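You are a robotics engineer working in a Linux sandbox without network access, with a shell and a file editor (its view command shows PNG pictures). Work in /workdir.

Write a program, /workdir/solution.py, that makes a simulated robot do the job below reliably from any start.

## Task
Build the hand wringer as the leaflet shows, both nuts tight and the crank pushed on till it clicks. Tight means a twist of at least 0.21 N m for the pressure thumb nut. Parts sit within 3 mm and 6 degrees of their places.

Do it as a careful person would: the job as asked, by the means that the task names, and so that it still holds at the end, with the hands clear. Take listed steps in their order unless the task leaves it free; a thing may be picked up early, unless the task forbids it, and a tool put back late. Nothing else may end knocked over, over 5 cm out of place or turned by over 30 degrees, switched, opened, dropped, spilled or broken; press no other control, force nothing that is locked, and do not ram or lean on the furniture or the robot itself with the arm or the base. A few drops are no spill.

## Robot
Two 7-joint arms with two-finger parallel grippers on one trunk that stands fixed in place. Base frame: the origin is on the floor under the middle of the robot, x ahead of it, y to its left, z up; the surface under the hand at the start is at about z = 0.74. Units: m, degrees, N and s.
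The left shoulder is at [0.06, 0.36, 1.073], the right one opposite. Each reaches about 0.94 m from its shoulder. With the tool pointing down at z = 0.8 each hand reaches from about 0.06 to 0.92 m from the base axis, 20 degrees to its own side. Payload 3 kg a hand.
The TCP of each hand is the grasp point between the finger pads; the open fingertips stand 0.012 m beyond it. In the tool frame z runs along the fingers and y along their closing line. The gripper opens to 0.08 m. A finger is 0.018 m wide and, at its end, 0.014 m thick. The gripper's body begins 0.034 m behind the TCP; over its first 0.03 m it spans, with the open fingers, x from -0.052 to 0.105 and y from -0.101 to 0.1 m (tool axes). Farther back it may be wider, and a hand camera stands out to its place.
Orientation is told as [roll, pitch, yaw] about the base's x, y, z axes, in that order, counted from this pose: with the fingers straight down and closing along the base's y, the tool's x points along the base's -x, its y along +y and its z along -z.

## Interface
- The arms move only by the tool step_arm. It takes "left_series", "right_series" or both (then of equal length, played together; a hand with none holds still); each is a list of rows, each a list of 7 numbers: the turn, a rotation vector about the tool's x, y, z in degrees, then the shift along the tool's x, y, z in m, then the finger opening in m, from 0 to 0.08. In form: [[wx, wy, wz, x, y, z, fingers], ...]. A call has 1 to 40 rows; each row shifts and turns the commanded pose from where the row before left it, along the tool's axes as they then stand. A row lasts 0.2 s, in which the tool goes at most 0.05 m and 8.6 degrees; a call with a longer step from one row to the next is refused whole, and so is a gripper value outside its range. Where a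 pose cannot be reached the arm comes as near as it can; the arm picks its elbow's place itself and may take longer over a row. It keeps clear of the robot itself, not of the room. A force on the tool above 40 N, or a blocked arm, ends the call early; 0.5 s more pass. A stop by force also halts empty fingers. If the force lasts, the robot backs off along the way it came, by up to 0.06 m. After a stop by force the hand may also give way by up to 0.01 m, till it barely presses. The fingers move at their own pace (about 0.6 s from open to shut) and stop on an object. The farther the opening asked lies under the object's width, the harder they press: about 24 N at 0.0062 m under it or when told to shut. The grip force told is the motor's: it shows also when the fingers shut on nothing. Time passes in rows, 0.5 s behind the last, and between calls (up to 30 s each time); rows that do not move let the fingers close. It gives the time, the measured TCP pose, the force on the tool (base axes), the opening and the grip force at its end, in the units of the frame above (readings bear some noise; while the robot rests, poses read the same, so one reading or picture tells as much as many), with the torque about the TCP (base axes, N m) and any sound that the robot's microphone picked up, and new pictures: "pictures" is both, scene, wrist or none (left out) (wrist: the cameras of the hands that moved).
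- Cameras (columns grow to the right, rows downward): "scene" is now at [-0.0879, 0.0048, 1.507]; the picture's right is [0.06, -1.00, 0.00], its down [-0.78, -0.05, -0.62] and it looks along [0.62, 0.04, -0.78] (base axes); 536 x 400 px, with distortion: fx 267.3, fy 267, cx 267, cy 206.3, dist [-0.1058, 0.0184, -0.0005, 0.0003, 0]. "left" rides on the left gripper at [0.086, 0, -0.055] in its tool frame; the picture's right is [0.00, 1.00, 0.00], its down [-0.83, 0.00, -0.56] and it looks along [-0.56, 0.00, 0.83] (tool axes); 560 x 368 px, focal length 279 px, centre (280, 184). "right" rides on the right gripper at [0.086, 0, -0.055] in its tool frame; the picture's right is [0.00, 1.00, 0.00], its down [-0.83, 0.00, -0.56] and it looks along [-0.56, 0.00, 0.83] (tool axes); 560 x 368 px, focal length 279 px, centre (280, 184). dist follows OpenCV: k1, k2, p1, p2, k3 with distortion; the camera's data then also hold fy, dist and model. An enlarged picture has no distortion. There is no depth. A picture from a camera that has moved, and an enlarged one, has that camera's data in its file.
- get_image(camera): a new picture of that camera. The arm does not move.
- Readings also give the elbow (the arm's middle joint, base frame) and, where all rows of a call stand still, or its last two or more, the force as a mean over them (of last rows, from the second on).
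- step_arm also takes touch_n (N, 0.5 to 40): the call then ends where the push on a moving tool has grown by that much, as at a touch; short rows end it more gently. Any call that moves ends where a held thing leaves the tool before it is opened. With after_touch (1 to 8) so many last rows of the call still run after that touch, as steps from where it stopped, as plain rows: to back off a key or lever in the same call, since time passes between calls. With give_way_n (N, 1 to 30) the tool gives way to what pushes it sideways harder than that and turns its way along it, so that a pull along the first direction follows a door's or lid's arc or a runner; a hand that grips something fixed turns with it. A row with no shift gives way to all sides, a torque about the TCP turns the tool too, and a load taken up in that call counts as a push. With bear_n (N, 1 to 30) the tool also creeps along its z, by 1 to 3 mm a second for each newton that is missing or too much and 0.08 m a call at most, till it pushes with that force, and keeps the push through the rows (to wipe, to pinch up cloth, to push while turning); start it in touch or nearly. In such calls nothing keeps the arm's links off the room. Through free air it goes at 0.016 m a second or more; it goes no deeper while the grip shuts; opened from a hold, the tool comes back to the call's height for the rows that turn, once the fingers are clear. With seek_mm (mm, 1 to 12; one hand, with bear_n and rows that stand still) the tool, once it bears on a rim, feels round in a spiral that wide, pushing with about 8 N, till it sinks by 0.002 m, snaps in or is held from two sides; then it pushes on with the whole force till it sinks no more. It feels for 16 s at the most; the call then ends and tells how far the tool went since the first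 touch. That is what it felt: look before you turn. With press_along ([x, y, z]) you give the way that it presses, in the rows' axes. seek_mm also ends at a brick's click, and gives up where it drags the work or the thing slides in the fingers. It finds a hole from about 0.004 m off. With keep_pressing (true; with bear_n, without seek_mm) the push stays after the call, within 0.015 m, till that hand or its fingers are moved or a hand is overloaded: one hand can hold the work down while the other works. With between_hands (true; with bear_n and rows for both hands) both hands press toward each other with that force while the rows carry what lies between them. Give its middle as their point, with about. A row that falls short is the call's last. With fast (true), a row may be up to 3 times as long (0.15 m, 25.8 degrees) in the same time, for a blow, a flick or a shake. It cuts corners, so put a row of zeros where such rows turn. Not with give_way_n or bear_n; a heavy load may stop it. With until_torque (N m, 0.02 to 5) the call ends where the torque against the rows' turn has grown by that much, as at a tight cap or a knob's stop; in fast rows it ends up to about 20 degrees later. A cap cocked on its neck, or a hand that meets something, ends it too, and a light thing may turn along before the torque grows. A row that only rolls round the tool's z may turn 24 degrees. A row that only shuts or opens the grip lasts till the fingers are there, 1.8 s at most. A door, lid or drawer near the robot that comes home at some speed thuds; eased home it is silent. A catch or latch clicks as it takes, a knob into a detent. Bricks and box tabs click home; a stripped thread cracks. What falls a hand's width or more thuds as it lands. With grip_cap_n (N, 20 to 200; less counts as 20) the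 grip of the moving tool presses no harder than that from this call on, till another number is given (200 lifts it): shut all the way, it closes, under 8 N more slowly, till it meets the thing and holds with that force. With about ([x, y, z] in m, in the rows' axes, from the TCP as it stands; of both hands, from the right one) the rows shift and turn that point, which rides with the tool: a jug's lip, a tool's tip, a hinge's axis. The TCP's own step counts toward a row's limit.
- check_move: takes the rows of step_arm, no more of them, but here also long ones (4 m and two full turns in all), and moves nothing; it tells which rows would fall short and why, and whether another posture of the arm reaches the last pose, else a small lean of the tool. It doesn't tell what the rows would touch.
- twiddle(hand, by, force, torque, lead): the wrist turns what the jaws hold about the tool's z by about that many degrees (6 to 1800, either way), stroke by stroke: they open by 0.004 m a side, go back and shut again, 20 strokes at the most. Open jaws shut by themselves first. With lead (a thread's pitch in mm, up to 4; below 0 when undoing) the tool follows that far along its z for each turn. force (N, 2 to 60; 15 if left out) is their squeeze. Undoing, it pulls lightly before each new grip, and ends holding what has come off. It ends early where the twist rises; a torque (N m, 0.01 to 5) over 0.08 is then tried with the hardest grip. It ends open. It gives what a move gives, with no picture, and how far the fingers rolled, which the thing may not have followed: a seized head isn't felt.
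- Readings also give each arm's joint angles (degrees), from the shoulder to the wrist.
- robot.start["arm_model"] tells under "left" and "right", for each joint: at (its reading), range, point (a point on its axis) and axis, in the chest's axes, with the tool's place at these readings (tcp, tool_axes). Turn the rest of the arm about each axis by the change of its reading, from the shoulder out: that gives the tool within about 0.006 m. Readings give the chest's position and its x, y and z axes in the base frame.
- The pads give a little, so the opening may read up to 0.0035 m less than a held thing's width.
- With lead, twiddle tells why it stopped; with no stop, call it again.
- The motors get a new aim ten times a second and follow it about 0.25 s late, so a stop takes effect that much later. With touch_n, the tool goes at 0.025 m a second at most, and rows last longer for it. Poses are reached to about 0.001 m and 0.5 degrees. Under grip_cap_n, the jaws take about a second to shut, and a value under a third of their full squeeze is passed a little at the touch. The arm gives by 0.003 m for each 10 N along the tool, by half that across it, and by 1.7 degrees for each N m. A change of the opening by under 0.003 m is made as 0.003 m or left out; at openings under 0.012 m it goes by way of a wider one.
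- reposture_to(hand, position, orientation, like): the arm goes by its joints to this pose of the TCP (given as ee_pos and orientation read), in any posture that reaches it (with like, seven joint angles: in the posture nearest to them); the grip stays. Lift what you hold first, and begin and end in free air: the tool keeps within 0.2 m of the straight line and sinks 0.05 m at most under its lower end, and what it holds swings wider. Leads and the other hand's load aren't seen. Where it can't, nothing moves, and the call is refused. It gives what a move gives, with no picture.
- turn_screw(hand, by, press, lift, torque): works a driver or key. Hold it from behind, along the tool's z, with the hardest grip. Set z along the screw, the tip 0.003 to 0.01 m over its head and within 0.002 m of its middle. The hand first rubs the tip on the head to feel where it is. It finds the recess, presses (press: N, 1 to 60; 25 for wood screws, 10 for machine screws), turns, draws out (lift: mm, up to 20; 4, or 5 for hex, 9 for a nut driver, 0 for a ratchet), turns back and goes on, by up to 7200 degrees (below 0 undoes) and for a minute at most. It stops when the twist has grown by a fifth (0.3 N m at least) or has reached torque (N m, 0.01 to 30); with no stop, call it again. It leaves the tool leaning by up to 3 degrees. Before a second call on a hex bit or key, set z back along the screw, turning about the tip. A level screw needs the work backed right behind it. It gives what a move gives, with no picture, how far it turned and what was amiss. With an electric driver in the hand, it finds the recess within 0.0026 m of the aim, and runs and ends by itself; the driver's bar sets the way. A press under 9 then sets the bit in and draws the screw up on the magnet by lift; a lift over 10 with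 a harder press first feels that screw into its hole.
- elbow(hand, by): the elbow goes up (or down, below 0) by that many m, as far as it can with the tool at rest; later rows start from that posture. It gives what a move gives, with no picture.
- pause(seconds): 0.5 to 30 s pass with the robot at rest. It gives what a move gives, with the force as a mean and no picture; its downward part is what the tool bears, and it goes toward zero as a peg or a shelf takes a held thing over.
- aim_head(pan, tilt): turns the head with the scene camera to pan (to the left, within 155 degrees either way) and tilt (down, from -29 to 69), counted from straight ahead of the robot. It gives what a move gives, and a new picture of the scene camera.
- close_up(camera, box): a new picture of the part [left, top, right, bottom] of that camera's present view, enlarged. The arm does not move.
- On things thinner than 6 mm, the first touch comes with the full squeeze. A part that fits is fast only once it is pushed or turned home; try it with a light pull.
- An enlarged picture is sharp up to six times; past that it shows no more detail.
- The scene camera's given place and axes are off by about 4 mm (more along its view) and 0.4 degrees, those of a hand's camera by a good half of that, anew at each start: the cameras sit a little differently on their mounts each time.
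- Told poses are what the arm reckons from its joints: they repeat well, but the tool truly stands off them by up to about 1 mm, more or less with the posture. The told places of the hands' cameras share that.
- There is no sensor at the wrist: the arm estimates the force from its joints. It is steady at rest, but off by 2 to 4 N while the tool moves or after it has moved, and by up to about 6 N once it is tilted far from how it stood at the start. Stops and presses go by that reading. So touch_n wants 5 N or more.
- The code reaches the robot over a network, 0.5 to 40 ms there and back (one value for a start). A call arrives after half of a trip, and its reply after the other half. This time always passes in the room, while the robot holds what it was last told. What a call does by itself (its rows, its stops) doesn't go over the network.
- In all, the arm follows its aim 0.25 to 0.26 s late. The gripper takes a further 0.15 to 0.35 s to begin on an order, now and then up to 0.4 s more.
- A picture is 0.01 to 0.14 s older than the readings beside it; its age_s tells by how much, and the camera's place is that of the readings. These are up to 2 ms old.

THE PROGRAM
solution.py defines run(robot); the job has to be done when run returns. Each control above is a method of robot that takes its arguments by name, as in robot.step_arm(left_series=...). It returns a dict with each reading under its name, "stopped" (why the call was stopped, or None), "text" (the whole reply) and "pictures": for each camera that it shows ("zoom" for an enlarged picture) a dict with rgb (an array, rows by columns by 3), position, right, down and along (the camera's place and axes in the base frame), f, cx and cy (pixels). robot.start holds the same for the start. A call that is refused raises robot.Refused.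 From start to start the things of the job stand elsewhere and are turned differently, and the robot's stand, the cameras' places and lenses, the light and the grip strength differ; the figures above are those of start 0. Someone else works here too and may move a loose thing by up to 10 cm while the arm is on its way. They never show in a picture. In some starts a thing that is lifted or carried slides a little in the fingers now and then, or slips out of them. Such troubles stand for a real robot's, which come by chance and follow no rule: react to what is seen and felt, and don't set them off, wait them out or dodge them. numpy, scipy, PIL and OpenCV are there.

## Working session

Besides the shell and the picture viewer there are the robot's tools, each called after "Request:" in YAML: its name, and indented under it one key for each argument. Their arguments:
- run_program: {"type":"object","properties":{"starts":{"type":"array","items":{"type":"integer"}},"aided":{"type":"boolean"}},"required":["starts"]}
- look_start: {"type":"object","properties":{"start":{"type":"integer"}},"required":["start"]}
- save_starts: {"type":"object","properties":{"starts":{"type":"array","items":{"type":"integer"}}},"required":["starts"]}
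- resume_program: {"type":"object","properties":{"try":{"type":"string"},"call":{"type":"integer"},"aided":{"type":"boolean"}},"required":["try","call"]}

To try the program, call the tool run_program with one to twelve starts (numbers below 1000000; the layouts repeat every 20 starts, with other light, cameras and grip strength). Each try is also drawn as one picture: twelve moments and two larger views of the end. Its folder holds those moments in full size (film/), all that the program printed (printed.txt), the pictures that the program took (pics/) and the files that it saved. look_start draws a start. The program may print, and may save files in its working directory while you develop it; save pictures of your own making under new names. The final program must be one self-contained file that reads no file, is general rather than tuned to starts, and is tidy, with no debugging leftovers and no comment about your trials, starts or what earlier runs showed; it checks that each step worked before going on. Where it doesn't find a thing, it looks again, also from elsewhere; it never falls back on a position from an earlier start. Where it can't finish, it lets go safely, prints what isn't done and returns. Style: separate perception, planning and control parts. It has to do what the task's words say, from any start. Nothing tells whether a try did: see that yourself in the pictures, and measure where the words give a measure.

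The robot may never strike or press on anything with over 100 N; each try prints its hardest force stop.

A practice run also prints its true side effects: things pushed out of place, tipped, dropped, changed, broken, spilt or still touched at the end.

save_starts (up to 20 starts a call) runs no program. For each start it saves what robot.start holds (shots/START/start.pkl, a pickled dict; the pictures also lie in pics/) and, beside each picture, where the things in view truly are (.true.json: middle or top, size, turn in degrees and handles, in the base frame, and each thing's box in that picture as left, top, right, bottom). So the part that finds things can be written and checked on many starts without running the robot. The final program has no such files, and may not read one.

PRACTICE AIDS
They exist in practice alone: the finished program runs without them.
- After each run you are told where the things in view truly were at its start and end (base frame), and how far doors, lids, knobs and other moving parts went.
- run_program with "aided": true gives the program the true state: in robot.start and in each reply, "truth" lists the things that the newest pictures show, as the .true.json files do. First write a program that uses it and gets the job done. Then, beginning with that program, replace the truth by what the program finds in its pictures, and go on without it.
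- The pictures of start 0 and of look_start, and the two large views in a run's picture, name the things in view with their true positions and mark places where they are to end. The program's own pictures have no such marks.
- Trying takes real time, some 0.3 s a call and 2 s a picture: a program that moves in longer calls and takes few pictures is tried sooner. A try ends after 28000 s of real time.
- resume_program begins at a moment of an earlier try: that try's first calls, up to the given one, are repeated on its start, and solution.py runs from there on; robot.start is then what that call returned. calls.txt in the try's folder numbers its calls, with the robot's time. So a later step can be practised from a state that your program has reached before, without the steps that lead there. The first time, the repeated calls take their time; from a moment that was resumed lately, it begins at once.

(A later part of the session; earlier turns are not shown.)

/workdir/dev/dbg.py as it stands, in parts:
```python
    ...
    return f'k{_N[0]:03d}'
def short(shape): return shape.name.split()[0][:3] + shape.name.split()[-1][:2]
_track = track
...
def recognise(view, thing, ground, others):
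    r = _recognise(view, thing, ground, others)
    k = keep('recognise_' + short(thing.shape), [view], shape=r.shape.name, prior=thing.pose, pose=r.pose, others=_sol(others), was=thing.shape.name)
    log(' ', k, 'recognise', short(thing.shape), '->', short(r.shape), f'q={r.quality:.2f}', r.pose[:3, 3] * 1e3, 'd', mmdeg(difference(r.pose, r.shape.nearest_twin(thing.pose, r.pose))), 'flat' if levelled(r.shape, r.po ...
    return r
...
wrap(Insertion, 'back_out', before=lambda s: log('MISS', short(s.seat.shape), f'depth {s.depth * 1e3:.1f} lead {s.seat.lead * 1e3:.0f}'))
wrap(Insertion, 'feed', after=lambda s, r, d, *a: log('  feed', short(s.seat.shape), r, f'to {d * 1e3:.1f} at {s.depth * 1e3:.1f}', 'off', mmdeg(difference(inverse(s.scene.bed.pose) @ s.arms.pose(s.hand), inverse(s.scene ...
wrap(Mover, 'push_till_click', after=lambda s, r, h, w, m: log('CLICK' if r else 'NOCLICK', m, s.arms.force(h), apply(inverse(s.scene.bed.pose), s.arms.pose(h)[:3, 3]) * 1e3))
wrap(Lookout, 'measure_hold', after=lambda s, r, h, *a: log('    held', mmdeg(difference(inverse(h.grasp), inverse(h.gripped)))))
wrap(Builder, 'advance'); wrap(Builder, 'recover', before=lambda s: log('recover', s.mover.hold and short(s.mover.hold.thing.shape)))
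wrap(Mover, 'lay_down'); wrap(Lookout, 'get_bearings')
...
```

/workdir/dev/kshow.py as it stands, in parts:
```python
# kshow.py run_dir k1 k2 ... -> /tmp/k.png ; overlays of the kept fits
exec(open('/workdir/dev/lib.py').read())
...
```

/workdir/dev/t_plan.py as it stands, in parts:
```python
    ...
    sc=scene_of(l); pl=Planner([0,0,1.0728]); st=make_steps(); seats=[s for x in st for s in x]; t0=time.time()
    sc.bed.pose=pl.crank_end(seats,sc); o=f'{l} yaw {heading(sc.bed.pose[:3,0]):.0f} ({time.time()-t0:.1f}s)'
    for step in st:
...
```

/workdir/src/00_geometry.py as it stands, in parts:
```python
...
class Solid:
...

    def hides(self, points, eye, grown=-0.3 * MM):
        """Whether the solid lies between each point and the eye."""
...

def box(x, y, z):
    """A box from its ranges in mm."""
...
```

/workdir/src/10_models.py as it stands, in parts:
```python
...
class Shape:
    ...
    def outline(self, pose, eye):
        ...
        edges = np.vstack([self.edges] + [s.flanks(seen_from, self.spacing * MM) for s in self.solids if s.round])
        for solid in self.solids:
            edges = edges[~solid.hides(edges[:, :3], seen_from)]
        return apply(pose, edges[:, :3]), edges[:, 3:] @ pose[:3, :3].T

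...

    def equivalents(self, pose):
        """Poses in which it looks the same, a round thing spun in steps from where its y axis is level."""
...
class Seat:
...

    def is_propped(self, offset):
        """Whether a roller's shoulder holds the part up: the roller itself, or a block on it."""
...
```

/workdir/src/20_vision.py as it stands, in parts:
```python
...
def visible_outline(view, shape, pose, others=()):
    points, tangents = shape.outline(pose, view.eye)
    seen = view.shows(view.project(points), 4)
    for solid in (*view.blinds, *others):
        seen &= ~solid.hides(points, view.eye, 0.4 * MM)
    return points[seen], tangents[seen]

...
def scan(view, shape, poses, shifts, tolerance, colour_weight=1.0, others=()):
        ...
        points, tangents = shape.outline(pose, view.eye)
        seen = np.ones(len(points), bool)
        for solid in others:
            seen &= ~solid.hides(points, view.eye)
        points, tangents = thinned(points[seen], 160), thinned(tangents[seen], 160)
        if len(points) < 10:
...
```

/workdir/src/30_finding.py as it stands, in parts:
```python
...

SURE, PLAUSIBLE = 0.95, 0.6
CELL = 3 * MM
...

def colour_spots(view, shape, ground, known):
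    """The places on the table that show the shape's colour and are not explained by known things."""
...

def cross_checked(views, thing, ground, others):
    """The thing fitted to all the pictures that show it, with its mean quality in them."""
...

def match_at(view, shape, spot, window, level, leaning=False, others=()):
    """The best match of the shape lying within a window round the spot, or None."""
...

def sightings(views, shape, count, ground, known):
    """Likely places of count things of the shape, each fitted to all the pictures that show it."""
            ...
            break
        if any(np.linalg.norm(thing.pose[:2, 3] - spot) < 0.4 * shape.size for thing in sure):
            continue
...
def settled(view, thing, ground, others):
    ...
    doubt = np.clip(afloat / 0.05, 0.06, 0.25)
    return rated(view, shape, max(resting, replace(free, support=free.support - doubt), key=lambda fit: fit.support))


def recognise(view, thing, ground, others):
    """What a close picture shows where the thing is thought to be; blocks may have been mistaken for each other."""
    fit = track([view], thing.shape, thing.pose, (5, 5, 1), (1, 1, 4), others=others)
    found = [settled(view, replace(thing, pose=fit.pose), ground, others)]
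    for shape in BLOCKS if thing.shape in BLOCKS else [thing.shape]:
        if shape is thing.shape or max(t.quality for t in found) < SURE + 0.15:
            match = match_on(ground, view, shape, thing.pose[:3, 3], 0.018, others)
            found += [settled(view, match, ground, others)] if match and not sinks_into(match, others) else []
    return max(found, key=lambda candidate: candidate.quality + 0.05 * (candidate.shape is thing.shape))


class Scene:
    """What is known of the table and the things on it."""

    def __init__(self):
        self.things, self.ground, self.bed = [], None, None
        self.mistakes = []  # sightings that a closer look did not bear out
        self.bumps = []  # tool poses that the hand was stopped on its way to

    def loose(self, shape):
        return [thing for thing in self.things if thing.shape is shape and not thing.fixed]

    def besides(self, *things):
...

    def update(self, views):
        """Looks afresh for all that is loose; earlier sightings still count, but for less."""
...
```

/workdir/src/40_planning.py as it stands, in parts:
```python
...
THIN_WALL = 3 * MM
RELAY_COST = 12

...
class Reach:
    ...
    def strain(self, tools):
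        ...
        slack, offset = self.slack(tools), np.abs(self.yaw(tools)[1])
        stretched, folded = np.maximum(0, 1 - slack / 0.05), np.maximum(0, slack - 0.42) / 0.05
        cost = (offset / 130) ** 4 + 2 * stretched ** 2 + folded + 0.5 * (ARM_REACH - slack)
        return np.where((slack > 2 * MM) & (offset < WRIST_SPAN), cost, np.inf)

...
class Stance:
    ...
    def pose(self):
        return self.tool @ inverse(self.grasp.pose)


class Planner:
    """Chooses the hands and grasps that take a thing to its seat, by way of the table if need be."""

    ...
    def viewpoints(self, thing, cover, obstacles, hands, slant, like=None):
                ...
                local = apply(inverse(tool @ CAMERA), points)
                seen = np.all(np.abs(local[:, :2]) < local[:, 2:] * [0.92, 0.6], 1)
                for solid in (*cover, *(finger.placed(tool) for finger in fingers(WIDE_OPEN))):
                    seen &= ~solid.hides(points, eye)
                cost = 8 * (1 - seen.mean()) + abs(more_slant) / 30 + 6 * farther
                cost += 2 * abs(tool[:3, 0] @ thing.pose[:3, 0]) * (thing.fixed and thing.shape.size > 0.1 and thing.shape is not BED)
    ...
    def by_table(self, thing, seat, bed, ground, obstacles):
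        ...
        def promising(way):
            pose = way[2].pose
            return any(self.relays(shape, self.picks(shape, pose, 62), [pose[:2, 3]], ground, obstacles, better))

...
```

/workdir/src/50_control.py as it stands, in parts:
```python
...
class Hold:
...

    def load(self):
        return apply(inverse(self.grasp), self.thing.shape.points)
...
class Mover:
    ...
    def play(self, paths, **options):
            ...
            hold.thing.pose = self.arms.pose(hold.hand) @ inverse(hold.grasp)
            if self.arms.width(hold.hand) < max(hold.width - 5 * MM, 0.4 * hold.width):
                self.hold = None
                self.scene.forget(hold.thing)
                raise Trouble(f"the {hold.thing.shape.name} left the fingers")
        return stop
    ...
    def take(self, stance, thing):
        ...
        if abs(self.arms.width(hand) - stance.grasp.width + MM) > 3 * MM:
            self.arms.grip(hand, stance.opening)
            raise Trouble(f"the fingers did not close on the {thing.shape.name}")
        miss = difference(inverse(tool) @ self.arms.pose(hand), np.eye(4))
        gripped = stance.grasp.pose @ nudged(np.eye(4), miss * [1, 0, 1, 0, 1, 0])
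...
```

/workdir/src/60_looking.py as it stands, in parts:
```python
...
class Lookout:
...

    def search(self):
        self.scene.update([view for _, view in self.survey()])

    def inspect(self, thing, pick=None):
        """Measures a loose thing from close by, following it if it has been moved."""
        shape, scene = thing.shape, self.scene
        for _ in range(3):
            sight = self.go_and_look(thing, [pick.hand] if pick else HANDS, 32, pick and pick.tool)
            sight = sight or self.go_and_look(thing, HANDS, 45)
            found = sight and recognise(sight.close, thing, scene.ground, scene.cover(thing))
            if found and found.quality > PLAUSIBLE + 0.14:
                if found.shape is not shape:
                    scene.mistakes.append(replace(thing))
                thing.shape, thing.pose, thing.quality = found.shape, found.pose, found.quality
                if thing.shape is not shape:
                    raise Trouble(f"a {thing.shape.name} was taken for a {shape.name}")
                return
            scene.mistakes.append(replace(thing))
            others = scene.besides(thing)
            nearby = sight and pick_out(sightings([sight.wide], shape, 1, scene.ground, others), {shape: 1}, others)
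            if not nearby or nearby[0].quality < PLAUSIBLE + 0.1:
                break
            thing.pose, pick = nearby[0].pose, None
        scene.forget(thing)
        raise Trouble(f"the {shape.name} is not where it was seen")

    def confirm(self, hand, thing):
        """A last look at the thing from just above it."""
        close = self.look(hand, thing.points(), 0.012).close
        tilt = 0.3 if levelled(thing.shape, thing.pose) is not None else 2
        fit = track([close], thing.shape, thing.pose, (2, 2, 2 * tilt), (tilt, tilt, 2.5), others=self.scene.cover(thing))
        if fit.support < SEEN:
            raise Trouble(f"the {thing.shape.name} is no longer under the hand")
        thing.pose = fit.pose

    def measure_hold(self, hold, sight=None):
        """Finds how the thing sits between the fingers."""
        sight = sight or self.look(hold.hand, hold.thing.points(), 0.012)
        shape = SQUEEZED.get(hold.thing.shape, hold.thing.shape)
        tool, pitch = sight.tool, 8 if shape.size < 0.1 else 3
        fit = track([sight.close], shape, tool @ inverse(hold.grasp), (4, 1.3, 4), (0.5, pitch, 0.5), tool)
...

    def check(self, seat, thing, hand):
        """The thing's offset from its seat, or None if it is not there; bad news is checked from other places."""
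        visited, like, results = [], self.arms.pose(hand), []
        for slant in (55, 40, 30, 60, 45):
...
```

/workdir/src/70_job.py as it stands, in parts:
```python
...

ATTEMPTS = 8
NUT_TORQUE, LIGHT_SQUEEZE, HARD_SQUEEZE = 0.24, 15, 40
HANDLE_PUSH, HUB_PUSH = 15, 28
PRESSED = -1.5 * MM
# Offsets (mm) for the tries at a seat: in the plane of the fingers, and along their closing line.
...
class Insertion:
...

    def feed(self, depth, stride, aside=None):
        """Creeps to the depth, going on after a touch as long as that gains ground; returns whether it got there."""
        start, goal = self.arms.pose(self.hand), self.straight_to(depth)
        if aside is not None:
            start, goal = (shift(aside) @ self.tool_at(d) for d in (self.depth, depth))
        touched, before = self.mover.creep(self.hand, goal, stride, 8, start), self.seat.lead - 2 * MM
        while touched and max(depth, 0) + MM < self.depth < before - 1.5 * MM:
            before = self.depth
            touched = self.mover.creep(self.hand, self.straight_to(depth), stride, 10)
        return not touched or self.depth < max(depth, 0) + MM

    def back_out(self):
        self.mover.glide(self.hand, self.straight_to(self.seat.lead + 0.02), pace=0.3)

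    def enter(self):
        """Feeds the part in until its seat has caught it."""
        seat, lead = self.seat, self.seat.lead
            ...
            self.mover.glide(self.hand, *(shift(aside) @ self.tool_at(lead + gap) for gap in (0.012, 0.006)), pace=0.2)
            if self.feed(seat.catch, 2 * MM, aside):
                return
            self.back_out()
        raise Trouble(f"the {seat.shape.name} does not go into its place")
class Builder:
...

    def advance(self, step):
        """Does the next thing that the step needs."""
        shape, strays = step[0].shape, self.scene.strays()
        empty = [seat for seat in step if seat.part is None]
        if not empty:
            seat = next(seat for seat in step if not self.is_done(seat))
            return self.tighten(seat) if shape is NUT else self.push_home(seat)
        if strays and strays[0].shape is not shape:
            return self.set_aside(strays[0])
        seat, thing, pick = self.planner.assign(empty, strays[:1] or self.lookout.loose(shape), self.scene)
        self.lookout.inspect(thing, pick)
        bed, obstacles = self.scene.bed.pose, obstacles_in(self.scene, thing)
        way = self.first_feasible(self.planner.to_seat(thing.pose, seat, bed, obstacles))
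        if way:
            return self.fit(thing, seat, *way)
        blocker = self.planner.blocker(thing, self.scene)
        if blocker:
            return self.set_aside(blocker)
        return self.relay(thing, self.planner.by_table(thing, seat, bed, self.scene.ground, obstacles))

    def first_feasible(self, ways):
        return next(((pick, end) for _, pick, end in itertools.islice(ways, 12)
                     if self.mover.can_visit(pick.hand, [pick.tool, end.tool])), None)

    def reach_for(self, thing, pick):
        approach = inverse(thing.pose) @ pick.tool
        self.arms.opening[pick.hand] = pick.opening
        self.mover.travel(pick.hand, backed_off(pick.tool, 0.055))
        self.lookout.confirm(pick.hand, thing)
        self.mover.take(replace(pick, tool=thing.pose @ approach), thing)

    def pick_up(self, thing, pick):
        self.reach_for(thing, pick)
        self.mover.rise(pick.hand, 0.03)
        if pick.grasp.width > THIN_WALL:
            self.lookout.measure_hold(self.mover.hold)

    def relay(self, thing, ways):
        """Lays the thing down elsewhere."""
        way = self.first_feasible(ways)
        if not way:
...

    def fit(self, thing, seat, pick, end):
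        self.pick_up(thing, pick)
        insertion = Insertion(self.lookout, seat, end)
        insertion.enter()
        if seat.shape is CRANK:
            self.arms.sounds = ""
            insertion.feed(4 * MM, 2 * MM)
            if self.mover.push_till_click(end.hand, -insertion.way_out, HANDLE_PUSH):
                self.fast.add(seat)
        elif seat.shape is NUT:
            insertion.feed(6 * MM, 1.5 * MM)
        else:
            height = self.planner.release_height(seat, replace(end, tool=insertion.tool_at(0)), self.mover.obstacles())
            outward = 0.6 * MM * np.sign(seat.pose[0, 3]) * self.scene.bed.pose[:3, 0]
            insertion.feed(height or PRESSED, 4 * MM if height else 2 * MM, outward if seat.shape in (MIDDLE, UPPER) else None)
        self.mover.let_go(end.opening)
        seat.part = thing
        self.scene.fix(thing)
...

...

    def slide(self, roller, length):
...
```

```bash
cd /workdir; python - <<'E'
exec(open('dev/ed.py').read())
# geometry
sub(0,'''def box(x, y, z):''','''def hidden(points, eye, solids, grown=-0.3 * MM):
    """Which of the points the solids hide from the eye."""
    return sum((solid.hides(points, eye, grown) for solid in solids), np.zeros(len(points), bool))


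def box(x, y, z):''')
sub(0,'''    def hides(self, points, eye, grown=-0.3 * MM):''','''    def hides(self, points, eye, grown):''')
sub(10,'''        for solid in self.solids:
            edges = edges[~solid.hides(edges[:, :3], seen_from)]
''','''        edges = edges[~hidden(edges[:, :3], seen_from, self.solids)]
''')
sub(10,'''    def equivalents(self, pose):''','''    def leaning(self, pose, most):
        """The resting pose tipped about its two level axes, by so many steps in all."""
        extents = np.ptp(self.points, axis=0)
        first, second = (index for index in range(3) if abs(pose[2, index]) < 0.5)
        strides = np.minimum(15, np.degrees(0.02 / extents[[second, first]]))
        counts = grid(*[range(-most, most + 1)] * 2)
        return [pose @ turn(np.eye(3)[first], a) @ turn(np.eye(3)[second], b)
                for a, b in counts[np.abs(counts).sum(1) <= most] * strides]

    def equivalents(self, pose):''')
sub(10,'''    def is_propped(self, offset):''','''    def has_caught(self, pose):
        """Whether a part that has this pose in the bed's frame is on its way into the seat."""
        anchor = HUB if self.shape is CRANK else np.eye(4)
        offset = ((pose - self.pose) @ anchor)[:3, 3]
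        return np.linalg.norm(offset - np.clip(offset @ self.way_out, 0, self.lead) * self.way_out) < 4 * MM

    def is_propped(self, offset):''')
# vision
sub(20,'''    seen = view.shows(view.project(points), 4)
    for solid in (*view.blinds, *others):
        seen &= ~solid.hides(points, view.eye, 0.4 * MM)
''','''    seen = view.shows(view.project(points), 4) & ~hidden(points, view.eye, (*view.blinds, *others), 0.4 * MM)
''')
sub(20,'''        seen = np.ones(len(points), bool)
        for solid in others:
            seen &= ~solid.hides(points, view.eye)
''','''        seen = ~hidden(points, view.eye, others)
''')
# finding
between(30,'def colour_spots','def cross_checked','''def at_level(points, eye, level):
    """The points slid along their lines of sight to that height."""
    return eye + (points - eye) * (level - eye[2]) / (points[..., 2:] - eye[2])


def landing(aim, eye, ground, solids):
    """Where the middle of a small thing would be that shows toward the aim, lying on the first of the solids in line."""
    line = at_level(aim, eye, TABLE_Z + np.arange(0.16, 0.009, -3 * MM)[:, None])
    gaps = np.min([line[:, 2] - ground.levels(line)] + [solid.gap(line) for solid in solids if solid.half[0] > 5 * MM], 0)
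    return line[np.argmax(gaps < 0.013)]


def colour_spots(view, shape, ground, known, overlay=0.0):
    """Amounts and places of the shape's colour on the table; where known things show, it counts by the overlay."""
    middle = apply(shape.resting(np.eye(4), 0, 0, 0, TABLE_Z + BOARD_THICKNESS / 2), shape.solids[0].pose[:3, 3])
    layer = view.colour_map(shape.colour) * np.where(view.silhouette(solids_of(known), 1), overlay, 1).astype(np.float32)
    if shape.size < 0.1:
        layer = layer * (0.1 + view.detail)
    cells = np.max(shape.solids[0].half) / CELL
    amount = cv2.GaussianBlur(chart(view, layer, middle[2]) * ground.table, (0, 0), 0.4 * cells)
    peaks = (amount == cv2.dilate(amount, np.ones((int(1.2 * cells) | 1,) * 2, np.uint8))) & (amount > 0.03)
    spots = np.c_[CHART[peaks.ravel()] - middle[:2], np.full(peaks.sum(), middle[2])]
    return sorted(zip(amount[peaks], spots), key=lambda spot: -spot[0])


def colour_agreement(view, shape, pose, others):
    """How much of the silhouette has the shape's colour, less what is not accounted for round about it."""
    def share(colour, points):
        pixels = view.project(points)
        column, row = np.round(pixels[view.shows(pixels)]).astype(int).T
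        return view.colour_map(colour)[row, column].sum() / (view.clear[row, column].sum() + 1)

    inside, outside = colour_probes(view, shape, pose, 3 * MM)
    on_ground = ~hidden(at_level(outside, view.eye, TABLE_Z), view.eye, others)
    bare = min(1.0, (share(WOOD, outside[on_ground]) + share(BLUE, outside[on_ground])) / 0.7)
    amiss = 0.3 * share(shape.colour, outside[on_ground]) + 0.6 * (1 - bare)
    return share(shape.colour, inside[~hidden(inside, view.eye, others)]) - on_ground.mean() * amiss


def share_in_view(view, shape, pose, others=()):
    points = apply(pose, thinned(shape.points, 80))
    seen = view.shows(view.project(points)) & ~hidden(points, view.eye, others)
    column, row = np.round(view.project(points[seen])).astype(int).T
    return view.clear[row, column].sum() / len(points)


def rated(view, shape, fit, others=()):
    """The fit as a thing, with a quality that counts edges, colour and the usual way of lying."""
    quality = fit.support + 0.3 * colour_agreement(view, shape, fit.pose, others) + 0.03 * (shape.tumbles(fit.pose) == 0)
    return Thing(shape, fit.pose, quality)


''')
between(30,'def match_at','def sightings','''def match_at(view, shape, spot, window, level, leans=0, others=()):
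    """The best match of the shape within a window round the spot, lying on the level or leaning by some steps."""
    tolerance = max(2.5 * MM, shape.size / 45)
    poses = [pose for rest, yaw in shape.attitudes for pose in shape.leaning(shape.resting(rest, yaw, *spot[:2], level), leans)]
    shifts = grid(steps(-window, window, tolerance), steps(-window, window, tolerance), [0])
    hold = stiffness((8, 8, 5), (10, 10, 10)) if leans else stiffness((8, 8, 1.5), (0.5, 0.5, 10))
    ranked = scan(view, shape, poses, shifts, tolerance, others=others)[:4 + 6 * leans]
    fits = [refine([view], shape, pose, hold, 1.3 * tolerance, others=others) for _, pose in ranked]
    return max((rated(view, shape, fit, others) for fit in fits), key=lambda thing: thing.quality, default=None)


def match_on(ground, view, shape, spot, window, others=()):
    """As match_at; a small thing at a board's rim may also lie on the other level, or lean."""
    levels = {ground.level(spot[:2] + offset) for offset in grid((-0.025, 0.025), (-0.025, 0.025))}
    thing = match_at(view, shape, spot, window, ground.level(spot), others=others)
    if thing and 0.5 < thing.quality < SURE + 0.1 and len(levels) > 1 and shape.size < 0.1:
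        leaning = match_at(view, shape, thing.pose[:3, 3], 0.012, np.mean(list(levels)), 1, others)
        return leaning if leaning and leaning.quality > thing.quality + 0.03 else thing
    return thing


''')
sub(30,'''np.linalg.norm(thing.pose[:2, 3] - spot) < 0.4''','''np.linalg.norm(thing.pose[:2, 3] - spot[:2]) < 0.4''')
sub(30,'''key=lambda fit: fit.support))


def recognise''','''key=lambda fit: fit.support), others)


def recognise''')
between(30,'def recognise','class Scene','''def recognise(view, thing, ground, others):
    """What a close picture shows where the thing is thought to be; blocks may have been mistaken for each other."""
    def consider(match):
        candidate = match and settled(view, match, ground, others)
        if candidate and not sinks_into(candidate, others):
            found.append(candidate)

    def best():
        return max(found, key=lambda candidate: candidate.quality + 0.05 * (candidate.shape is thing.shape))

    found, aim = [replace(thing, quality=0.0)], thing.pose[:3, 3]
    consider(replace(thing, pose=track([view], thing.shape, thing.pose, (5, 5, 1), (1, 1, 4), others=others).pose))
    for shape in BLOCKS if thing.shape in BLOCKS else [thing.shape]:
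        if shape is thing.shape or best().quality < SURE + 0.15:
            consider(match_on(ground, view, shape, aim, 0.018, others))
    for spot in landing(aim, view.eye, ground, others), aim:
        if best().quality < SURE:
            consider(match_at(view, thing.shape, spot, 0.015 + 0.1 * thing.shape.size, spot[2] - 0.013, 3, others))
    return best()


''')
sub(30,'''        self.bumps = []''','''        self.lost = []  # things that have to be looked for, as they were last seen
        self.bumps = []''')
between(30,'    def update(self, views)',None,'''    def doubt(self, thing):
        return 0.2 * sum(other.shape is thing.shape and distance(other.pose, thing.pose) < 0.02 for other in self.mistakes)

    def update(self, views):
        """Looks afresh for all that is loose; earlier sightings still count, but for less."""
        known = [thing for thing in self.things if thing.fixed]
        wanted = self.missing(known)
        found = [replace(thing, quality=thing.quality - self.doubt(thing))
                 for thing in take_stock(views, wanted, self.ground, known)]
        found += [replace(thing, quality=0.88 * thing.quality) for thing in self.besides(*known) if thing.shape in wanted]
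        self.things = known + pick_out([thing for thing in found if thing.quality > PLAUSIBLE], wanted, known)

    def hunches(self, views, lost):
        """Guesses at a lost thing from its colour alone, on other things too; the likeliest first."""
        others, guesses, chosen = self.besides(lost), [], []
        for view in views:
            for amount, spot in colour_spots(view, lost.shape, self.ground, others, 0.5)[:8]:
                position = landing(spot, view.eye, self.ground, solids_of(others))
                likelihood = amount / (0.1 + np.linalg.norm(position[:2] - lost.pose[:2, 3]))
                guesses.append((likelihood, Thing(lost.shape, shift(position))))
        taken = [other for other in others if other.shape is lost.shape]
        for _, guess in sorted(guesses, key=lambda entry: -entry[0]):
            if not self.doubt(guess) and all(distance(guess.pose, other.pose) > 0.025 for other in taken + chosen):
                chosen.append(guess)
        return chosen

    def lose(self, thing):
        self.things = self.besides(thing)
        self.lost.append(thing)

''')
sub(40,'''                seen = np.all(np.abs(local[:, :2]) < local[:, 2:] * [0.92, 0.6], 1)
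                for solid in (*cover, *(finger.placed(tool) for finger in fingers(WIDE_OPEN))):
                    seen &= ~solid.hides(points, eye)
''','''                seen = np.all(np.abs(local[:, :2]) < local[:, 2:] * [0.92, 0.6], 1)
                seen &= ~hidden(points, eye, [*cover, *(finger.placed(tool) for finger in fingers(WIDE_OPEN))])
''')
sub(40,'''        stretched, folded = np.maximum(0, 1 - slack / 0.05), np.maximum(0, slack - 0.42) / 0.05
        cost = (offset / 130) ** 4 + 2 * stretched ** 2 + folded + 0.5 * (ARM_REACH - slack)
''','''        outward = np.maximum(0, np.sum(tools[..., :2, 2] * unit(tools[..., :2, 3] - self.shoulder[:2]), -1))
        stretched, folded = np.maximum(0, 1 - slack / 0.05), np.maximum(0, slack + 0.15 * outward - 0.42) / 0.06
        cost = (offset / 130) ** 4 + 2 * stretched ** 2 + folded ** 2 + 0.5 * (ARM_REACH - slack)
''')
sub(40,'''        return self.tool @ inverse(self.grasp.pose)
''','''        return self.tool @ inverse(self.grasp.pose)

    def resembles(self, other):
        return self.hand == other.hand and distance(self.tool, other.tool) < 0.03 and angle(self.tool, other.tool) < 12
''')
sub(40,'''            return any(self.relays(shape, self.picks(shape, pose, 62), [pose[:2, 3]], ground, obstacles, better))''',
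'''            easy = [pick for pick in self.picks(shape, pose, 62) if pick.cost < EASY_COST]
            return any(self.relays(shape, easy, [pose[:2, 3]], ground, obstacles, better))''')
sub(40,'RELAY_COST = 12','EASY_COST, RELAY_COST = 5.5, 12')
E
grep -n "forget\|\.hides" src/*; cat dev/t_drop.py
```

```text
src/00_geometry.py:165:    return sum((solid.hides(points, eye, grown) for solid in solids), np.zeros(len(points), bool))
src/50_control.py:183:                self.scene.forget(hold.thing)
src/60_looking.py:130:        scene.forget(thing)
src/70_job.py:225:            self.scene.forget(seat.part)
src/70_job.py:318:            self.scene.forget(hold.thing)
# t_drop.py seed n : random drop poses, planner only
exec(open('/workdir/dev/st.py').read())
rng=np.random.default_rng(int(sys.argv[1])); only=sys.argv[3:]
runs=[os.path.basename(d) for d in sorted(glob.glob('/workdir/runs/015_*')) if not d.endswith(('45','51'))]
for it in range(int(sys.argv[2])):
    while True:
        run=rng.choice(runs); f=rng.choice(glob.glob(f'/workdir/runs/{run}/state*.pkl')); sc,seats,P=load_state(run,f[-8:-4])
        seat=next((s for s in seats if s.part is None),None)
        if seat and sc.loose(seat.shape) and (not only or any(o in seat.shape.name for o in only)): break
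    sh=seat.shape; th=sc.loose(sh)[0]; ob=obstacles_in(sc,th)
    for k in range(200):
        ri=rng.integers(len(sh.rests)); xy=th.pose[:2,3]+(sc.bed.pose[:2,3]-th.pose[:2,3])*rng.uniform(0,.8)+rng.normal(0,.05,2)
        pose=sh.resting(sh.rests[ri],rng.uniform(0,360),*xy,sc.ground.level(xy)); pts=apply(pose,sh.points)
        if ob.tree.query(pts)[0].min()>0.003 and np.ptp(sc.ground.levels(pts))==0 and sc.ground.table[sc.ground.cells(pts)].all(): break
    th.pose=pose; o=f'{run[-2:]} {sh.name[:10]} rest{ri} at {xy.round(2)} gap {ob.tree.query(pts)[0].min()*1e3:.0f}:'; t0=time.time()
    for k in range(6):
        ob=obstacles_in(sc,th); empty=[s for s in seats if s.shape is sh and s.part is None]
        w=next((w for s in empty for w in itertools.islice(P.to_seat(th.pose,s,sc.bed.pose,ob),1)),None)
        if w: o+=f' seat[{lean_of(w[1].tool):.0f}>{lean_of(w[2].tool):.0f}]'; break
        b=P.blocker(th,sc)
        if b:
            ob=obstacles_in(sc,b); w=next(P.to_open(b,list(P.free_picks(b.shape,b.pose,ob)),sc.ground,ob),None); o+=f' aside({b.shape.name[:6]})'
            if not w: o+='FAIL'; break
            b.pose=w[2].pose; continue
        w=next(P.by_table(th,seat,sc.bed.pose,sc.ground,ob),None)
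        if not w: o+=' FAIL'; break
        o+=f' {w[1].hand[0]}[{lean_of(w[1].tool):.0f}>{lean_of(w[2].tool):.0f}]'; th.pose=w[2].pose
    else: o+=' LOOP'
    print(o,f'{time.time()-t0:.0f}s',flush=True)
```

```bash
cd /workdir; python - <<'E'
exec(open('dev/ed.py').read())
sub(30,'SURE, PLAUSIBLE = 0.95, 0.6','SURE, CLEAR, PLAUSIBLE = 0.95, 0.74, 0.6')
sub(50,'''            if self.arms.width(hold.hand) < max(hold.width - 5 * MM, 0.4 * hold.width):
                self.hold = None
                self.scene.forget(hold.thing)
''','''            if self.arms.width(hold.hand) < max(hold.width - 5 * MM, 0.4 * hold.width) or "left the tool" in (stop or ""):
                self.let_go(WIDE_OPEN if self.arms.pose(hold.hand)[2, 3] > TABLE_Z + 0.2 else hold.width + 6 * MM)
                self.scene.lose(hold.thing)
''')
sub(50,'''            self.arms.grip(hand, stance.opening)
            raise Trouble(f"the fingers did not close''','''            self.arms.grip(hand, stance.opening)
            self.scene.mistakes.append(replace(thing))
            raise Trouble(f"the fingers did not close''')
between(60,'    def loose(self, shape):','    def confirm','''    def search(self):
        views = [view for _, view in self.survey()]
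        self.scene.update(views)
        return views

    def retrieve(self, lost, places):
        """Looks for a lost thing all over the table, then closely at the places given and wherever its colour shows."""
        scene, shape = self.scene, lost.shape
        for _ in SURVEYS:
            views = self.search()
            for thing in scene.loose(shape):
                if thing.quality < SURE and not self.examine(thing):
                    scene.things.remove(thing)
            for guess in [Thing(shape, place) for place in places] + scene.hunches(views, lost)[:3]:
                if shape in scene.missing(scene.things) and self.examine(guess):
                    scene.things.append(guess)
            if shape not in scene.missing(scene.things):
                return
        scene.mistakes.clear()
        raise Trouble(f"the {shape.name} was not found")

    def examine(self, thing, pick=None):
        """Measures a loose thing from close by, following it if it has been moved; returns whether it was found."""
        shape, scene, others = thing.shape, self.scene, self.scene.besides(thing)
        for _ in range(3):
            sight = self.go_and_look(thing, [pick.hand] if pick else HANDS, 32, pick and pick.tool)
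            sight = sight or self.go_and_look(thing, HANDS, 45)
            if sight is None:
                break
            found = recognise(sight.close, thing, scene.ground, scene.cover(thing))
            if found.quality > CLEAR + min(0.2, scene.doubt(found) / 2):
                if found.shape is not shape:
                    scene.mistakes.append(replace(thing))
                thing.shape, thing.pose, thing.quality = found.shape, found.pose, found.quality
                return True
            nearby = pick_out(sightings([sight.wide], shape, 1, scene.ground, others), {shape: 1}, others)
            nearby = [other for other in nearby if other.quality - scene.doubt(other) > CLEAR]
            nearby += [guess for guess in scene.hunches([sight.wide], thing) if distance(guess.pose, thing.pose) < 0.07]
            scene.mistakes.append(replace(thing))
            if not nearby or distance(nearby[0].pose, thing.pose) < 8 * MM:
                break
            thing.pose, pick = nearby[0].pose, None
        return False

    def inspect(self, thing, pick=None):
        shape = thing.shape
        if not self.examine(thing, pick):
            self.scene.lose(thing)
            raise Trouble(f"the {shape.name} is not where it was seen")
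        if thing.shape is not shape:
            raise Trouble(f"a {thing.shape.name} was taken for a {shape.name}")

''')
sub(70,'ATTEMPTS = 8','ATTEMPTS = 14')
between(70,'    def feed(self','    def back_out','''    def feed(self, depth, stride, aside=None):
        """Creeps to the depth, going on after a touch as long as that gains ground; returns how much is left."""
        start, goal = self.arms.pose(self.hand), self.straight_to(depth)
        if aside is not None:
            start, goal = (shift(aside) @ self.tool_at(d) for d in (self.depth, depth))
        touched, before = self.mover.creep(self.hand, goal, stride, 8, start), self.seat.lead - 2 * MM
        while touched and max(depth, 0) + MM < self.depth < before - 1.5 * MM:
            before = self.depth
            touched = self.mover.creep(self.hand, self.straight_to(depth), stride, 10)
        left = self.depth - max(depth, 0)
        return left if touched or left > 3 * MM else 0.0

''')
sub(70,'''    def enter(self):
        """Feeds the part in until its seat has caught it."""''','''    def enter(self, depth):
        """Feeds the part in until its seat has caught it, and on to the depth."""''')
sub(70,'''            if self.feed(seat.catch, 2 * MM, aside):
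                return
''','''            if self.feed(seat.catch, 2 * MM, aside) < MM and self.sink(depth) < 0.01:
                return
''')
sub(70,'''    def back_out(self):''','''    def sink(self, depth):
        """Lowers the caught part; a block that passes a roller's shoulder is kept a little outward."""
        outward = 0.6 * MM * np.sign(self.seat.pose[0, 3]) * self.scene.bed.pose[:3, 0]
        return self.feed(depth, (4 if depth > 0.01 else 2) * MM, outward if self.seat.shape in (MIDDLE, UPPER) else None)

    def back_out(self):''')
between(70,'    def advance(self, step):','    def reach_for','''    def advance(self, step):
        """Does the next thing that the step needs."""
        scene, shape, strays = self.scene, step[0].shape, self.scene.strays()
        empty = [seat for seat in step if seat.part is None]
        if not empty:
            seat = next(seat for seat in step if not self.is_done(seat))
            return self.tighten(seat) if shape is NUT else self.push_home(seat)
        if scene.lost or not scene.loose(shape):
            return self.retrieve(scene.lost.pop() if scene.lost else Thing(shape, scene.bed.pose), empty)
        if strays and strays[0].shape is not shape:
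            return self.set_aside(strays[0])
        seat, thing, pick = self.planner.assign(empty, strays[:1] or scene.loose(shape), scene)
        self.lookout.inspect(thing, pick)
        bed, obstacles = scene.bed.pose, obstacles_in(scene, thing)
        way = self.first_feasible(self.planner.to_seat(thing.pose, seat, bed, obstacles))
        if way:
            return self.fit(thing, seat, *way)
        blocker = self.planner.blocker(thing, scene)
        if blocker:
            return self.set_aside(blocker)
        return self.relay(thing, self.planner.by_table(thing, seat, bed, scene.ground, obstacles))

    def retrieve(self, lost, seats):
        """Finds a lost thing again. If it was lost over one of the seats, it may have dropped in."""
        bed, seats = self.scene.bed, [seat for seat in seats if seat.shape is lost.shape]
        places = [bed.pose @ seat.pose for seat in seats]
        self.lookout.retrieve(lost, [place for place in places if np.linalg.norm((place - lost.pose)[:2, 3]) < 0.1])
        for seat, thing in itertools.product(seats, self.scene.loose(lost.shape)):
            if seat.has_caught(inverse(bed.pose) @ thing.pose):
                return self.install(thing, seat, HANDS)

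    def first_feasible(self, ways):
        """The first of the ways that the arm itself says it can follow."""
        barred = []
        for _, pick, end in itertools.takewhile(lambda _: len(barred) < 20, ways):
            if not any(pick.resembles(stance) or end.resembles(stance) for stance in barred):
                if self.mover.can_visit(pick.hand, [pick.tool, end.tool]):
                    return pick, end
                barred.append(end if self.mover.can_visit(pick.hand, [pick.tool]) else pick)
        return None

''')
between(70,'    def fit(self, thing','    def slide','''    def fit(self, thing, seat, pick, end):
        self.pick_up(thing, pick)
        insertion = Insertion(self.lookout, seat, end)
        height = self.planner.release_height(seat, replace(end, tool=insertion.tool_at(0)), self.mover.obstacles())
        self.arms.sounds = ""
        insertion.enter({CRANK: 4 * MM, NUT: 6 * MM}.get(seat.shape, height or PRESSED))
        if seat.shape is CRANK and self.mover.push_till_click(end.hand, -insertion.way_out, HANDLE_PUSH):
            self.fast.add(seat)
        self.mover.let_go(end.opening)
        self.install(thing, seat, [end.hand])

    def install(self, thing, seat, hands):
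        """Counts the thing as built in, once the hand has left it and it has been checked."""
        seat.part = thing
        self.scene.fix(thing)
        if len(hands) == 1:
            self.mover.rise(hands[0], 0.05)
        if seat.shape not in (CRANK, NUT):
            thing.pose = seat.shape.nearest_twin(self.scene.bed.pose @ seat.pose, thing.pose)
            self.verify(seat, hands[0])

''')
E
sed -n '/def verify/,/def slide/p' /tmp/src_023/70_job.py
```

```text
    def verify(self, seat, hand):
        """Checks a stacked part. A roller is centred, so that its shoulders pass between the blocks."""
        offset = self.lookout.check(seat, seat.part, hand)
        for _ in range(4):
            if offset is None:
                break
            roller = next((other.part for other in self.seats[::-1] if other.shape in ROLLERS and other.part), None)
            if seat.is_propped(offset):
                high_end = seat.pose[0, 3] or offset[0] - 0.08 * offset[4]
                self.slide(roller, -1.3 * MM * np.sign(high_end))
            elif seat.shape in ROLLERS and abs(offset[0]) > 0.9 * MM and offset[2] < 10 * MM:
                self.slide(roller, -0.85 * offset[0])
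            else:
                break
            offset = self.lookout.check(seat, seat.part, hand)
        if offset is None or not seat.accepts(offset):
            self.give_up(seat, offset is not None)

    def give_up(self, seat, seen):
        """Counts the seat's part as loose again."""
        seat.part.fixed = False
        if not seen:
            self.scene.forget(seat.part)
        seat.part = None
        raise Trouble(f"the {seat.shape.name} does not sit in its place")

    def slide(self, roller, length):
```

```bash
cd /workdir; python - <<'E'
exec(open('dev/ed.py').read())
sub(50,'''self.let_go(WIDE_OPEN if self.arms.pose(hold.hand)[2, 3] > TABLE_Z + 0.2 else hold.width + 6 * MM)''','''self.let_go(hold.width + 6 * MM)''')
sub(50,'''    def load(self):''','''    def stance(self, tool):
        return Stance(self.hand, Grasp(self.grasp, self.width), tool, 0, 0)

    def load(self):''')
sub(70,'''        pick = Stance(hold.hand, Grasp(hold.grasp, hold.width), self.arms.pose(hold.hand), 0, 0)
''','''        pick = hold.stance(self.arms.pose(hold.hand))
''')
sub(70,'self.scene.forget(hold.thing)','self.scene.lose(hold.thing)')
sub(70,'''    def enter(self, depth):
        """Feeds the part in until its seat has caught it, and on to the depth."""''','''    def enter(self):
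        """Feeds the part in until its seat has caught it, and on to where it can be let go."""''')
sub(70,'self.sink(depth) < 0.01','self.sink() < 0.01')
between(70,'    def sink(self','    def back_out','''    def sink(self):
        """Lowers the caught part; a block that passes a roller's shoulder is kept a little outward."""
        seat, stance = self.seat, self.hold.stance(self.tool_at(0))
        depth = STOPS.get(seat.shape) or Planner.release_height(seat, stance, self.mover.obstacles()) or PRESSED
        outward = 0.6 * MM * np.sign(seat.pose[0, 3]) * self.scene.bed.pose[:3, 0]
        return self.feed(depth, (4 if depth > 0.01 else 2) * MM, outward if seat.shape in (MIDDLE, UPPER) else None)

''')
sub(70,'PRESSED = -1.5 * MM','PRESSED, STOPS = -1.5 * MM, {CRANK: 4 * MM, NUT: 6 * MM}')
sub(70,'''                return self.install(thing, seat, HANDS)
''','''                self.install(thing, seat)
                return self.verify(seat)
''')
between(70,'    def fit(self, thing','    def slide','''    def fit(self, thing, seat, pick, end):
        self.pick_up(thing, pick)
        insertion, self.arms.sounds = Insertion(self.lookout, seat, end), ""
        insertion.enter()
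        if seat.shape is CRANK and self.mover.push_till_click(end.hand, -insertion.way_out, HANDLE_PUSH):
            self.fast.add(seat)
        self.mover.let_go(end.opening)
        self.install(thing, seat)
        self.mover.rise(end.hand, 0.05)
        self.verify(seat)

    def install(self, thing, seat):
        seat.part = thing
        self.scene.fix(thing)
        if seat.shape not in (CRANK, NUT):
            thing.pose = seat.shape.nearest_twin(self.scene.bed.pose @ seat.pose, thing.pose)

    def verify(self, seat):
        """Checks a stacked part. A roller is centred, so that its shoulders pass between the blocks."""
        if seat.shape in (CRANK, NUT):
            return
        offset = self.lookout.check(seat)
        for _ in range(4):
            if offset is None:
                break
            roller = next((other.part for other in self.seats[::-1] if other.shape in ROLLERS and other.part), None)
            if seat.is_propped(offset):
                high_end = seat.pose[0, 3] or offset[0] - 0.08 * offset[4]
                self.slide(roller, -1.3 * MM * np.sign(high_end))
            elif seat.shape in ROLLERS and abs(offset[0]) > 0.9 * MM and offset[2] < 10 * MM:
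                self.slide(roller, -0.85 * offset[0])
            else:
                break
            offset = self.lookout.check(seat)
        if offset is None or not seat.accepts(offset):
            self.give_up(seat, offset is not None)

    def give_up(self, seat, seen):
        """Counts the seat's part as loose again."""
        seat.part.fixed = False
        if not seen:
            self.scene.lose(seat.part)
        seat.part = None
        raise Trouble(f"the {seat.shape.name} does not sit in its place")

''')
sub(70,'self.lookout.check(seat, nut, hand)','self.lookout.check(seat)')
sub(60,'''    def check(self, seat, thing, hand):
        """The thing's offset from its seat, or None if it is not there; bad news is checked from other places."""
        visited,''','''    def check(self, seat):
        """The part's offset from its seat, or None if it is not there; bad news is checked from other places."""
        thing, hand = seat.part, min(HANDS, key=lambda hand: distance(self.arms.pose(hand), seat.part.pose))
        visited,''')
s=open('dev/dbg.py').read()
s=s.replace("def short(shape)","def short(shape)").replace("wrap(Insertion, 'feed', after=lambda s, r, d, *a: log('  feed', short(s.seat.shape), r,","wrap(Insertion, 'feed', after=lambda s, r, d, *a: log('  feed', short(s.seat.shape), round(r * 1e3, 1),")
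s=s.replace("wrap(Builder, 'advance');","wrap(Builder, 'retrieve', before=lambda s, l, e: log('RETRIEVE', short(l.shape), l.pose[:3, 3] * 1e3))\nwrap(Lookout, 'examine', after=lambda s, r, t, *a: r or log('NOTTHERE', short(t.shape), t.pose[:3, 3] * 1e3))\nwrap(Builder, 'advance');")
s=s.replace("    k = keep('recognise_' + short(thing.shape), [view],","    k = keep('recognise_' + short(thing.shape), [view],")
open('dev/dbg.py','w').write(s)
E
cat > dev/inject.py <<'E'

# ======== injected drops
_rng = np.random.default_rng(int(abs(np.sum(_SEED if '_SEED' in globals() else time.time() * 1e3))) % 2 ** 31)
DROP_P = {}
_ARMED = [None]
def _arm(s, r, st, t):
    _ARMED[0] = None
    if _rng.random() < DROP_P.get(t.shape, 0.3 if t.shape.size < 0.1 else 0.15):
        _ARMED[0] = int(_rng.integers(1, 4)) if _rng.random() < 0.45 else int(_rng.integers(4, 16))
wrap(Mover, 'take', after=_arm)
_follow0 = Arms.follow
def _follow_drop(self, paths, **k):
    hold = _B[0].mover.hold
    if hold and _ARMED[0] and not k and hold.hand in paths and len(paths[hold.hand]) > 4:
        path, n = paths[hold.hand], _ARMED[0]
        if n + 3 >= len(path): _ARMED[0] = max(1, n - len(path))
        else:
            _ARMED[0] = None
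            rows = self.rows(hold.hand, path[:n + 3])
            for row in rows[n:]: row[6] = hold.width + 0.004
            self.note(self.robot.step_arm(**{hold.hand + '_series': rows}))
            log('INJECT', short(hold.thing.shape), n, len(path), path[n + 1][:3, 3] * 1e3, [l for l in self.reading['text'].splitlines() if 'heard' in l])
            return 'the held thing left the tool'
    return _follow0(self, paths, **k)
Arms.follow = _follow_drop
def _truth(s, r, reading):
    for t in reading.get('truth') or []: _TRUTH.append(t)
_TRUTH = []
def _tell(s, r, lost, seats=None):
    seen = {}
    for t in _TRUTH[-60:]:
        if t['name'].split()[-2:] == lost.shape.name.split()[-2:] and (lost.shape not in BLOCKS or t['name'] == lost.shape.name) or t['name'] == lost.shape.name: seen[tuple(np.round(t['centre'], 3))] = (t.get('yaw'), t.get('tilt'))
    log('  TRUTH', {tuple(float(x) for x in k): v for k, v in seen.items()})
wrap(Arms, 'note', after=_truth)
wrap(Lookout, 'search', after=lambda s, r: _LOST and _tell(s, r, _LOST[-1]))
_LOST = []
wrap(Lookout, 'retrieve', before=lambda s, l, p: _LOST.append(l))
E
dev/build.sh dev/dbg.py dev/inject.py; cat dev/lib.py | head -20; for s in 1 2; do timeout 280 python dev/t_drop.py $s 8 nut > /tmp/d$s.txt & done; wait; cat /tmp/d1.txt /tmp/d2.txt
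```

```text
2578 solution.py
import glob,pickle,sys,os,time
_src=''.join(open(f).read() for f in sorted(glob.glob('/workdir/src/*.py')))
open('/tmp/_sol.py','w').write(_src)
exec(compile(_src,'/tmp/_sol.py','exec'))
np.set_printoptions(precision=2,suppress=True,linewidth=170)
R0_=np.diag([-1.,1,-1])
_al=unit(np.array([-0.562,0,0.827])); _M=shift([0.086,0,-0.055]); _M[:3,:3]=np.c_[Y,np.cross(_al,Y),_al]
def oldview(f,opening=0.08,mount=np.eye(4),tint=None):
    p=pickle.load(open(f,'rb')) if isinstance(f,str) else f
    cam=shift(p['position']); cam[:3,:3]=Rotation.from_matrix(np.c_[p['right'],p['down'],p['along']]).as_matrix()
    tool=cam@inverse(_M)
    rgb=p['rgb'].astype(np.float32)
    v=View(rgb,(p['f'],p['cx'],p['cy']),cam@mount,[s.placed(tool) for s in fingers(opening)],wood_tint(rgb) if tint is None else tint)
    v.tool=tool; v.truth=p.get('truth'); v.nominal=cam; v.raw=p
    return v
def overlay(view,items,zoom=2,crop=True,others=(),rot=True,pad=25,maxw=800):
    allp=[view.project(visible_outline(view,s,p,others)[0]) for s,p in items]
    a=np.vstack(allp) if allp else np.zeros((0,2))
    lo,hi=np.array([0,0]),view.extent
    if crop and len(a): lo=np.clip(a.min(0)-pad,0,None).astype(int); hi=np.minimum(a.max(0)+pad,view.extent).astype(int)
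52 thumb nut rest2 at [0.66 0.14] gap 20: l[5>5] r[55>35] l[35>55] seat[0>0] 21s
44 thumb nut rest2 at [0.46 0.06] gap 3: l[55>35] r[0>0] r[35>55] seat[0>0] 35s
50 thumb nut rest0 at [ 0.86 -0.04] gap 6: r[25>25] seat[0>0] 2s
53 thumb nut rest1 at [ 0.32 -0.04] gap 39: r[0>0] r[60>30] seat[0>0] 20s
52 thumb nut rest1 at [0.66 0.13] gap 13: l[21>15] r[35>55] seat[0>0] 17s
42 thumb nut rest2 at [0.57 0.14] gap 22: r[55>35] r[0>0] l[35>55] seat[0>0] 23s
50 thumb nut rest1 at [0.8  0.02] gap 61: r[15>0] l[35>55] seat[0>0] 9s
41 thumb nut rest0 at [0.49 0.33] gap 23: seat[0>0] 0s
52 thumb nut rest2 at [0.71 0.15] gap 38: l[0>0] r[55>35] l[35>55] seat[0>0] 13s
53 thumb nut rest2 at [ 0.36 -0.16] gap 43: l[55>35] l[0>0] l[60>30] seat[0>0] 16s
52 thumb nut rest1 at [0.66 0.21] gap 11: l[18>10] r[35>55] seat[0>0] 15s
49 thumb nut rest2 at [0.46 0.28] gap 8: l[0>0] r[55>35] r[15>0] r[35>55] seat[0>0] 28s
52 thumb nut rest1 at [0.65 0.17] gap 16: l[15>15] l[35>55] seat[0>0] 15s
53 thumb nut rest2 at [0.28 0.01] gap 62: l[55>35] l[0>0] l[60>30] seat[0>0] 17s
52 thumb nut rest0 at [0.7  0.21] gap 49: seat[0>0] 0s
42 thumb nut rest0 at [0.52 0.21] gap 18: seat[0>0] 0s
```

```bash
cd /workdir; cat > dev/t_rec.py <<'E'
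# t_rec.py run [k...] : recognise again on kept views
exec(open('/workdir/dev/st.py').read())
_a=sys.argv; sys.argv=_a[:1]; __name__='x'; exec(open('/workdir/dev/kshow.py').read().split('\n',2)[2]); sys.argv=_a
run=sys.argv[1]; sc,_,_=load_state(run,sorted(glob.glob(f'/workdir/runs/{run}/state*'))[0][-8:-4])
ks=sys.argv[2:] or [os.path.basename(f)[1:4] for f in sorted(glob.glob(f'/workdir/runs/{run}/k*_recognise*'))]
ims=[]
for k in ks:
    d=kload(run,k); t0=time.time()
    r=recognise(d['views'][0],Thing(SH[d['was']],d['prior']),sc.ground,d['others'])
    print(k,d['was'][:9],'->',r.shape.name[:9],f'q={r.quality:.2f}',r.pose[:3,3]*1e3,'old d',round(distance(r.pose,d['pose'])*1e3,1),f'{time.time()-t0:.1f}s',flush=True)
    im=overlay(d['views'][0],[(r.shape,r.pose)],zoom=1,crop=False,others=d['others']); cv2.putText(im,f'{k} {r.quality:.2f}',(5,18),0,0.6,(0,0,255),2); ims.append(im)
sheet(ims[:12],'/tmp/k.png')
E
(timeout 500 python dev/t_rec.py 023_start66 > /tmp/a.txt &  timeout 500 python dev/t_rec.py 023_start57 14 31 32 33 48 61 > /tmp/b.txt; wait); cat /tmp/a.txt /tmp/b.txt
```

```text
014 lower bea -> lower bea q=1.02 [ 492.28 -354.7   764.28] old d 3.2 2.9s
023 lower bea -> lower bea q=1.11 [619.26 478.03 763.93] old d 0.0 1.6s
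027 lower bea -> lower bea q=1.06 [594.1  435.42 767.47] old d 0.0 1.6s
033 lower bea -> lower bea q=0.52 [ 641.02 -686.5   773.74] old d 29.2 10.6s
035 lower bea -> lower bea q=1.02 [689.11 234.99 781.36] old d 4.5 8.5s
036 lower bea -> lower bea q=0.71 [685.32 237.1  779.43] old d 0.0 16.5s
037 lower bea -> lower bea q=0.75 [689.39 230.62 773.26] old d 9.7 15.3s
043 lower bea -> lower bea q=0.53 [ 661.89 -689.99  768.91] old d 34.5 10.0s
045 lower bea -> lower bea q=0.99 [689.05 234.93 781.5 ] old d 4.6 9.0s
046 lower bea -> lower bea q=0.70 [685.37 237.07 779.49] old d 0.1 16.5s
047 lower bea -> lower bea q=0.77 [692.24 231.04 781.25] old d 9.3 17.4s
050 lower bea -> lower bea q=0.73 [ 749.99 -181.25  776.6 ] old d 13.7 17.0s
054 lower bea -> lower bea q=0.57 [ 704.7  -644.77  774.25] old d 18.4 9.2s
058 lower bea -> lower bea q=0.58 [ 720.68 -750.7   773.63] old d 18.7 11.9s
059 lower bea -> lower bea q=0.12 [ 905.21 -690.37  760.21] old d 13.8 12.6s
063 lower bea -> lower bea q=0.64 [ 682.44 -665.94  766.71] old d 8.7 11.4s
068 lower bea -> lower bea q=1.00 [689.05 234.91 781.38] old d 4.6 19.1s
069 lower bea -> lower bea q=0.83 [698.94 228.31 782.6 ] old d 16.4 15.1s
070 lower bea -> lower bea q=0.87 [688.91 231.23 783.23] old d 7.8 15.7s
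073 lower bea -> lower bea q=0.61 [ 702.78 -722.56  773.79] old d 24.9 12.5s
076 lower bea -> lower bea q=0.56 [ 706.89 -637.99  774.38] old d 12.4 12.4s
14 lower bea -> lower bea q=1.08 [560.59 122.45 759.04] old d 0.0 1.4s
31 lower bea -> lower bea q=1.02 [662.44   1.26 889.96] old d 21.3 13.3s
32 lower bea -> lower bea q=0.61 [ 653.8  -144.42  762.1 ] old d 25.9 16.5s
33 lower bea -> lower bea q=0.89 [ 373.42 -297.93  762.59] old d 0.0 13.5s
48 lower bea -> lower bea q=0.95 [698.04  36.08 773.33] old d 65.2 7.8s
61 lower bea -> lower bea q=0.92 [704.85  -1.34 767.57] old d 65.3 13.6s
```

```bash
cd /workdir; timeout 500 python dev/t_rec.py 023_start66 35 36 37 50 68 70 > /tmp/a.txt; cp /tmp/k.png /tmp/k1.png;  timeout 500 python dev/t_rec.py 023_start57 31 48 61 > /tmp/b.txt; python dev/mont.py /tmp/k2.png 1 /tmp/k1.png /tmp/k.png
```

```text
(no output)
```

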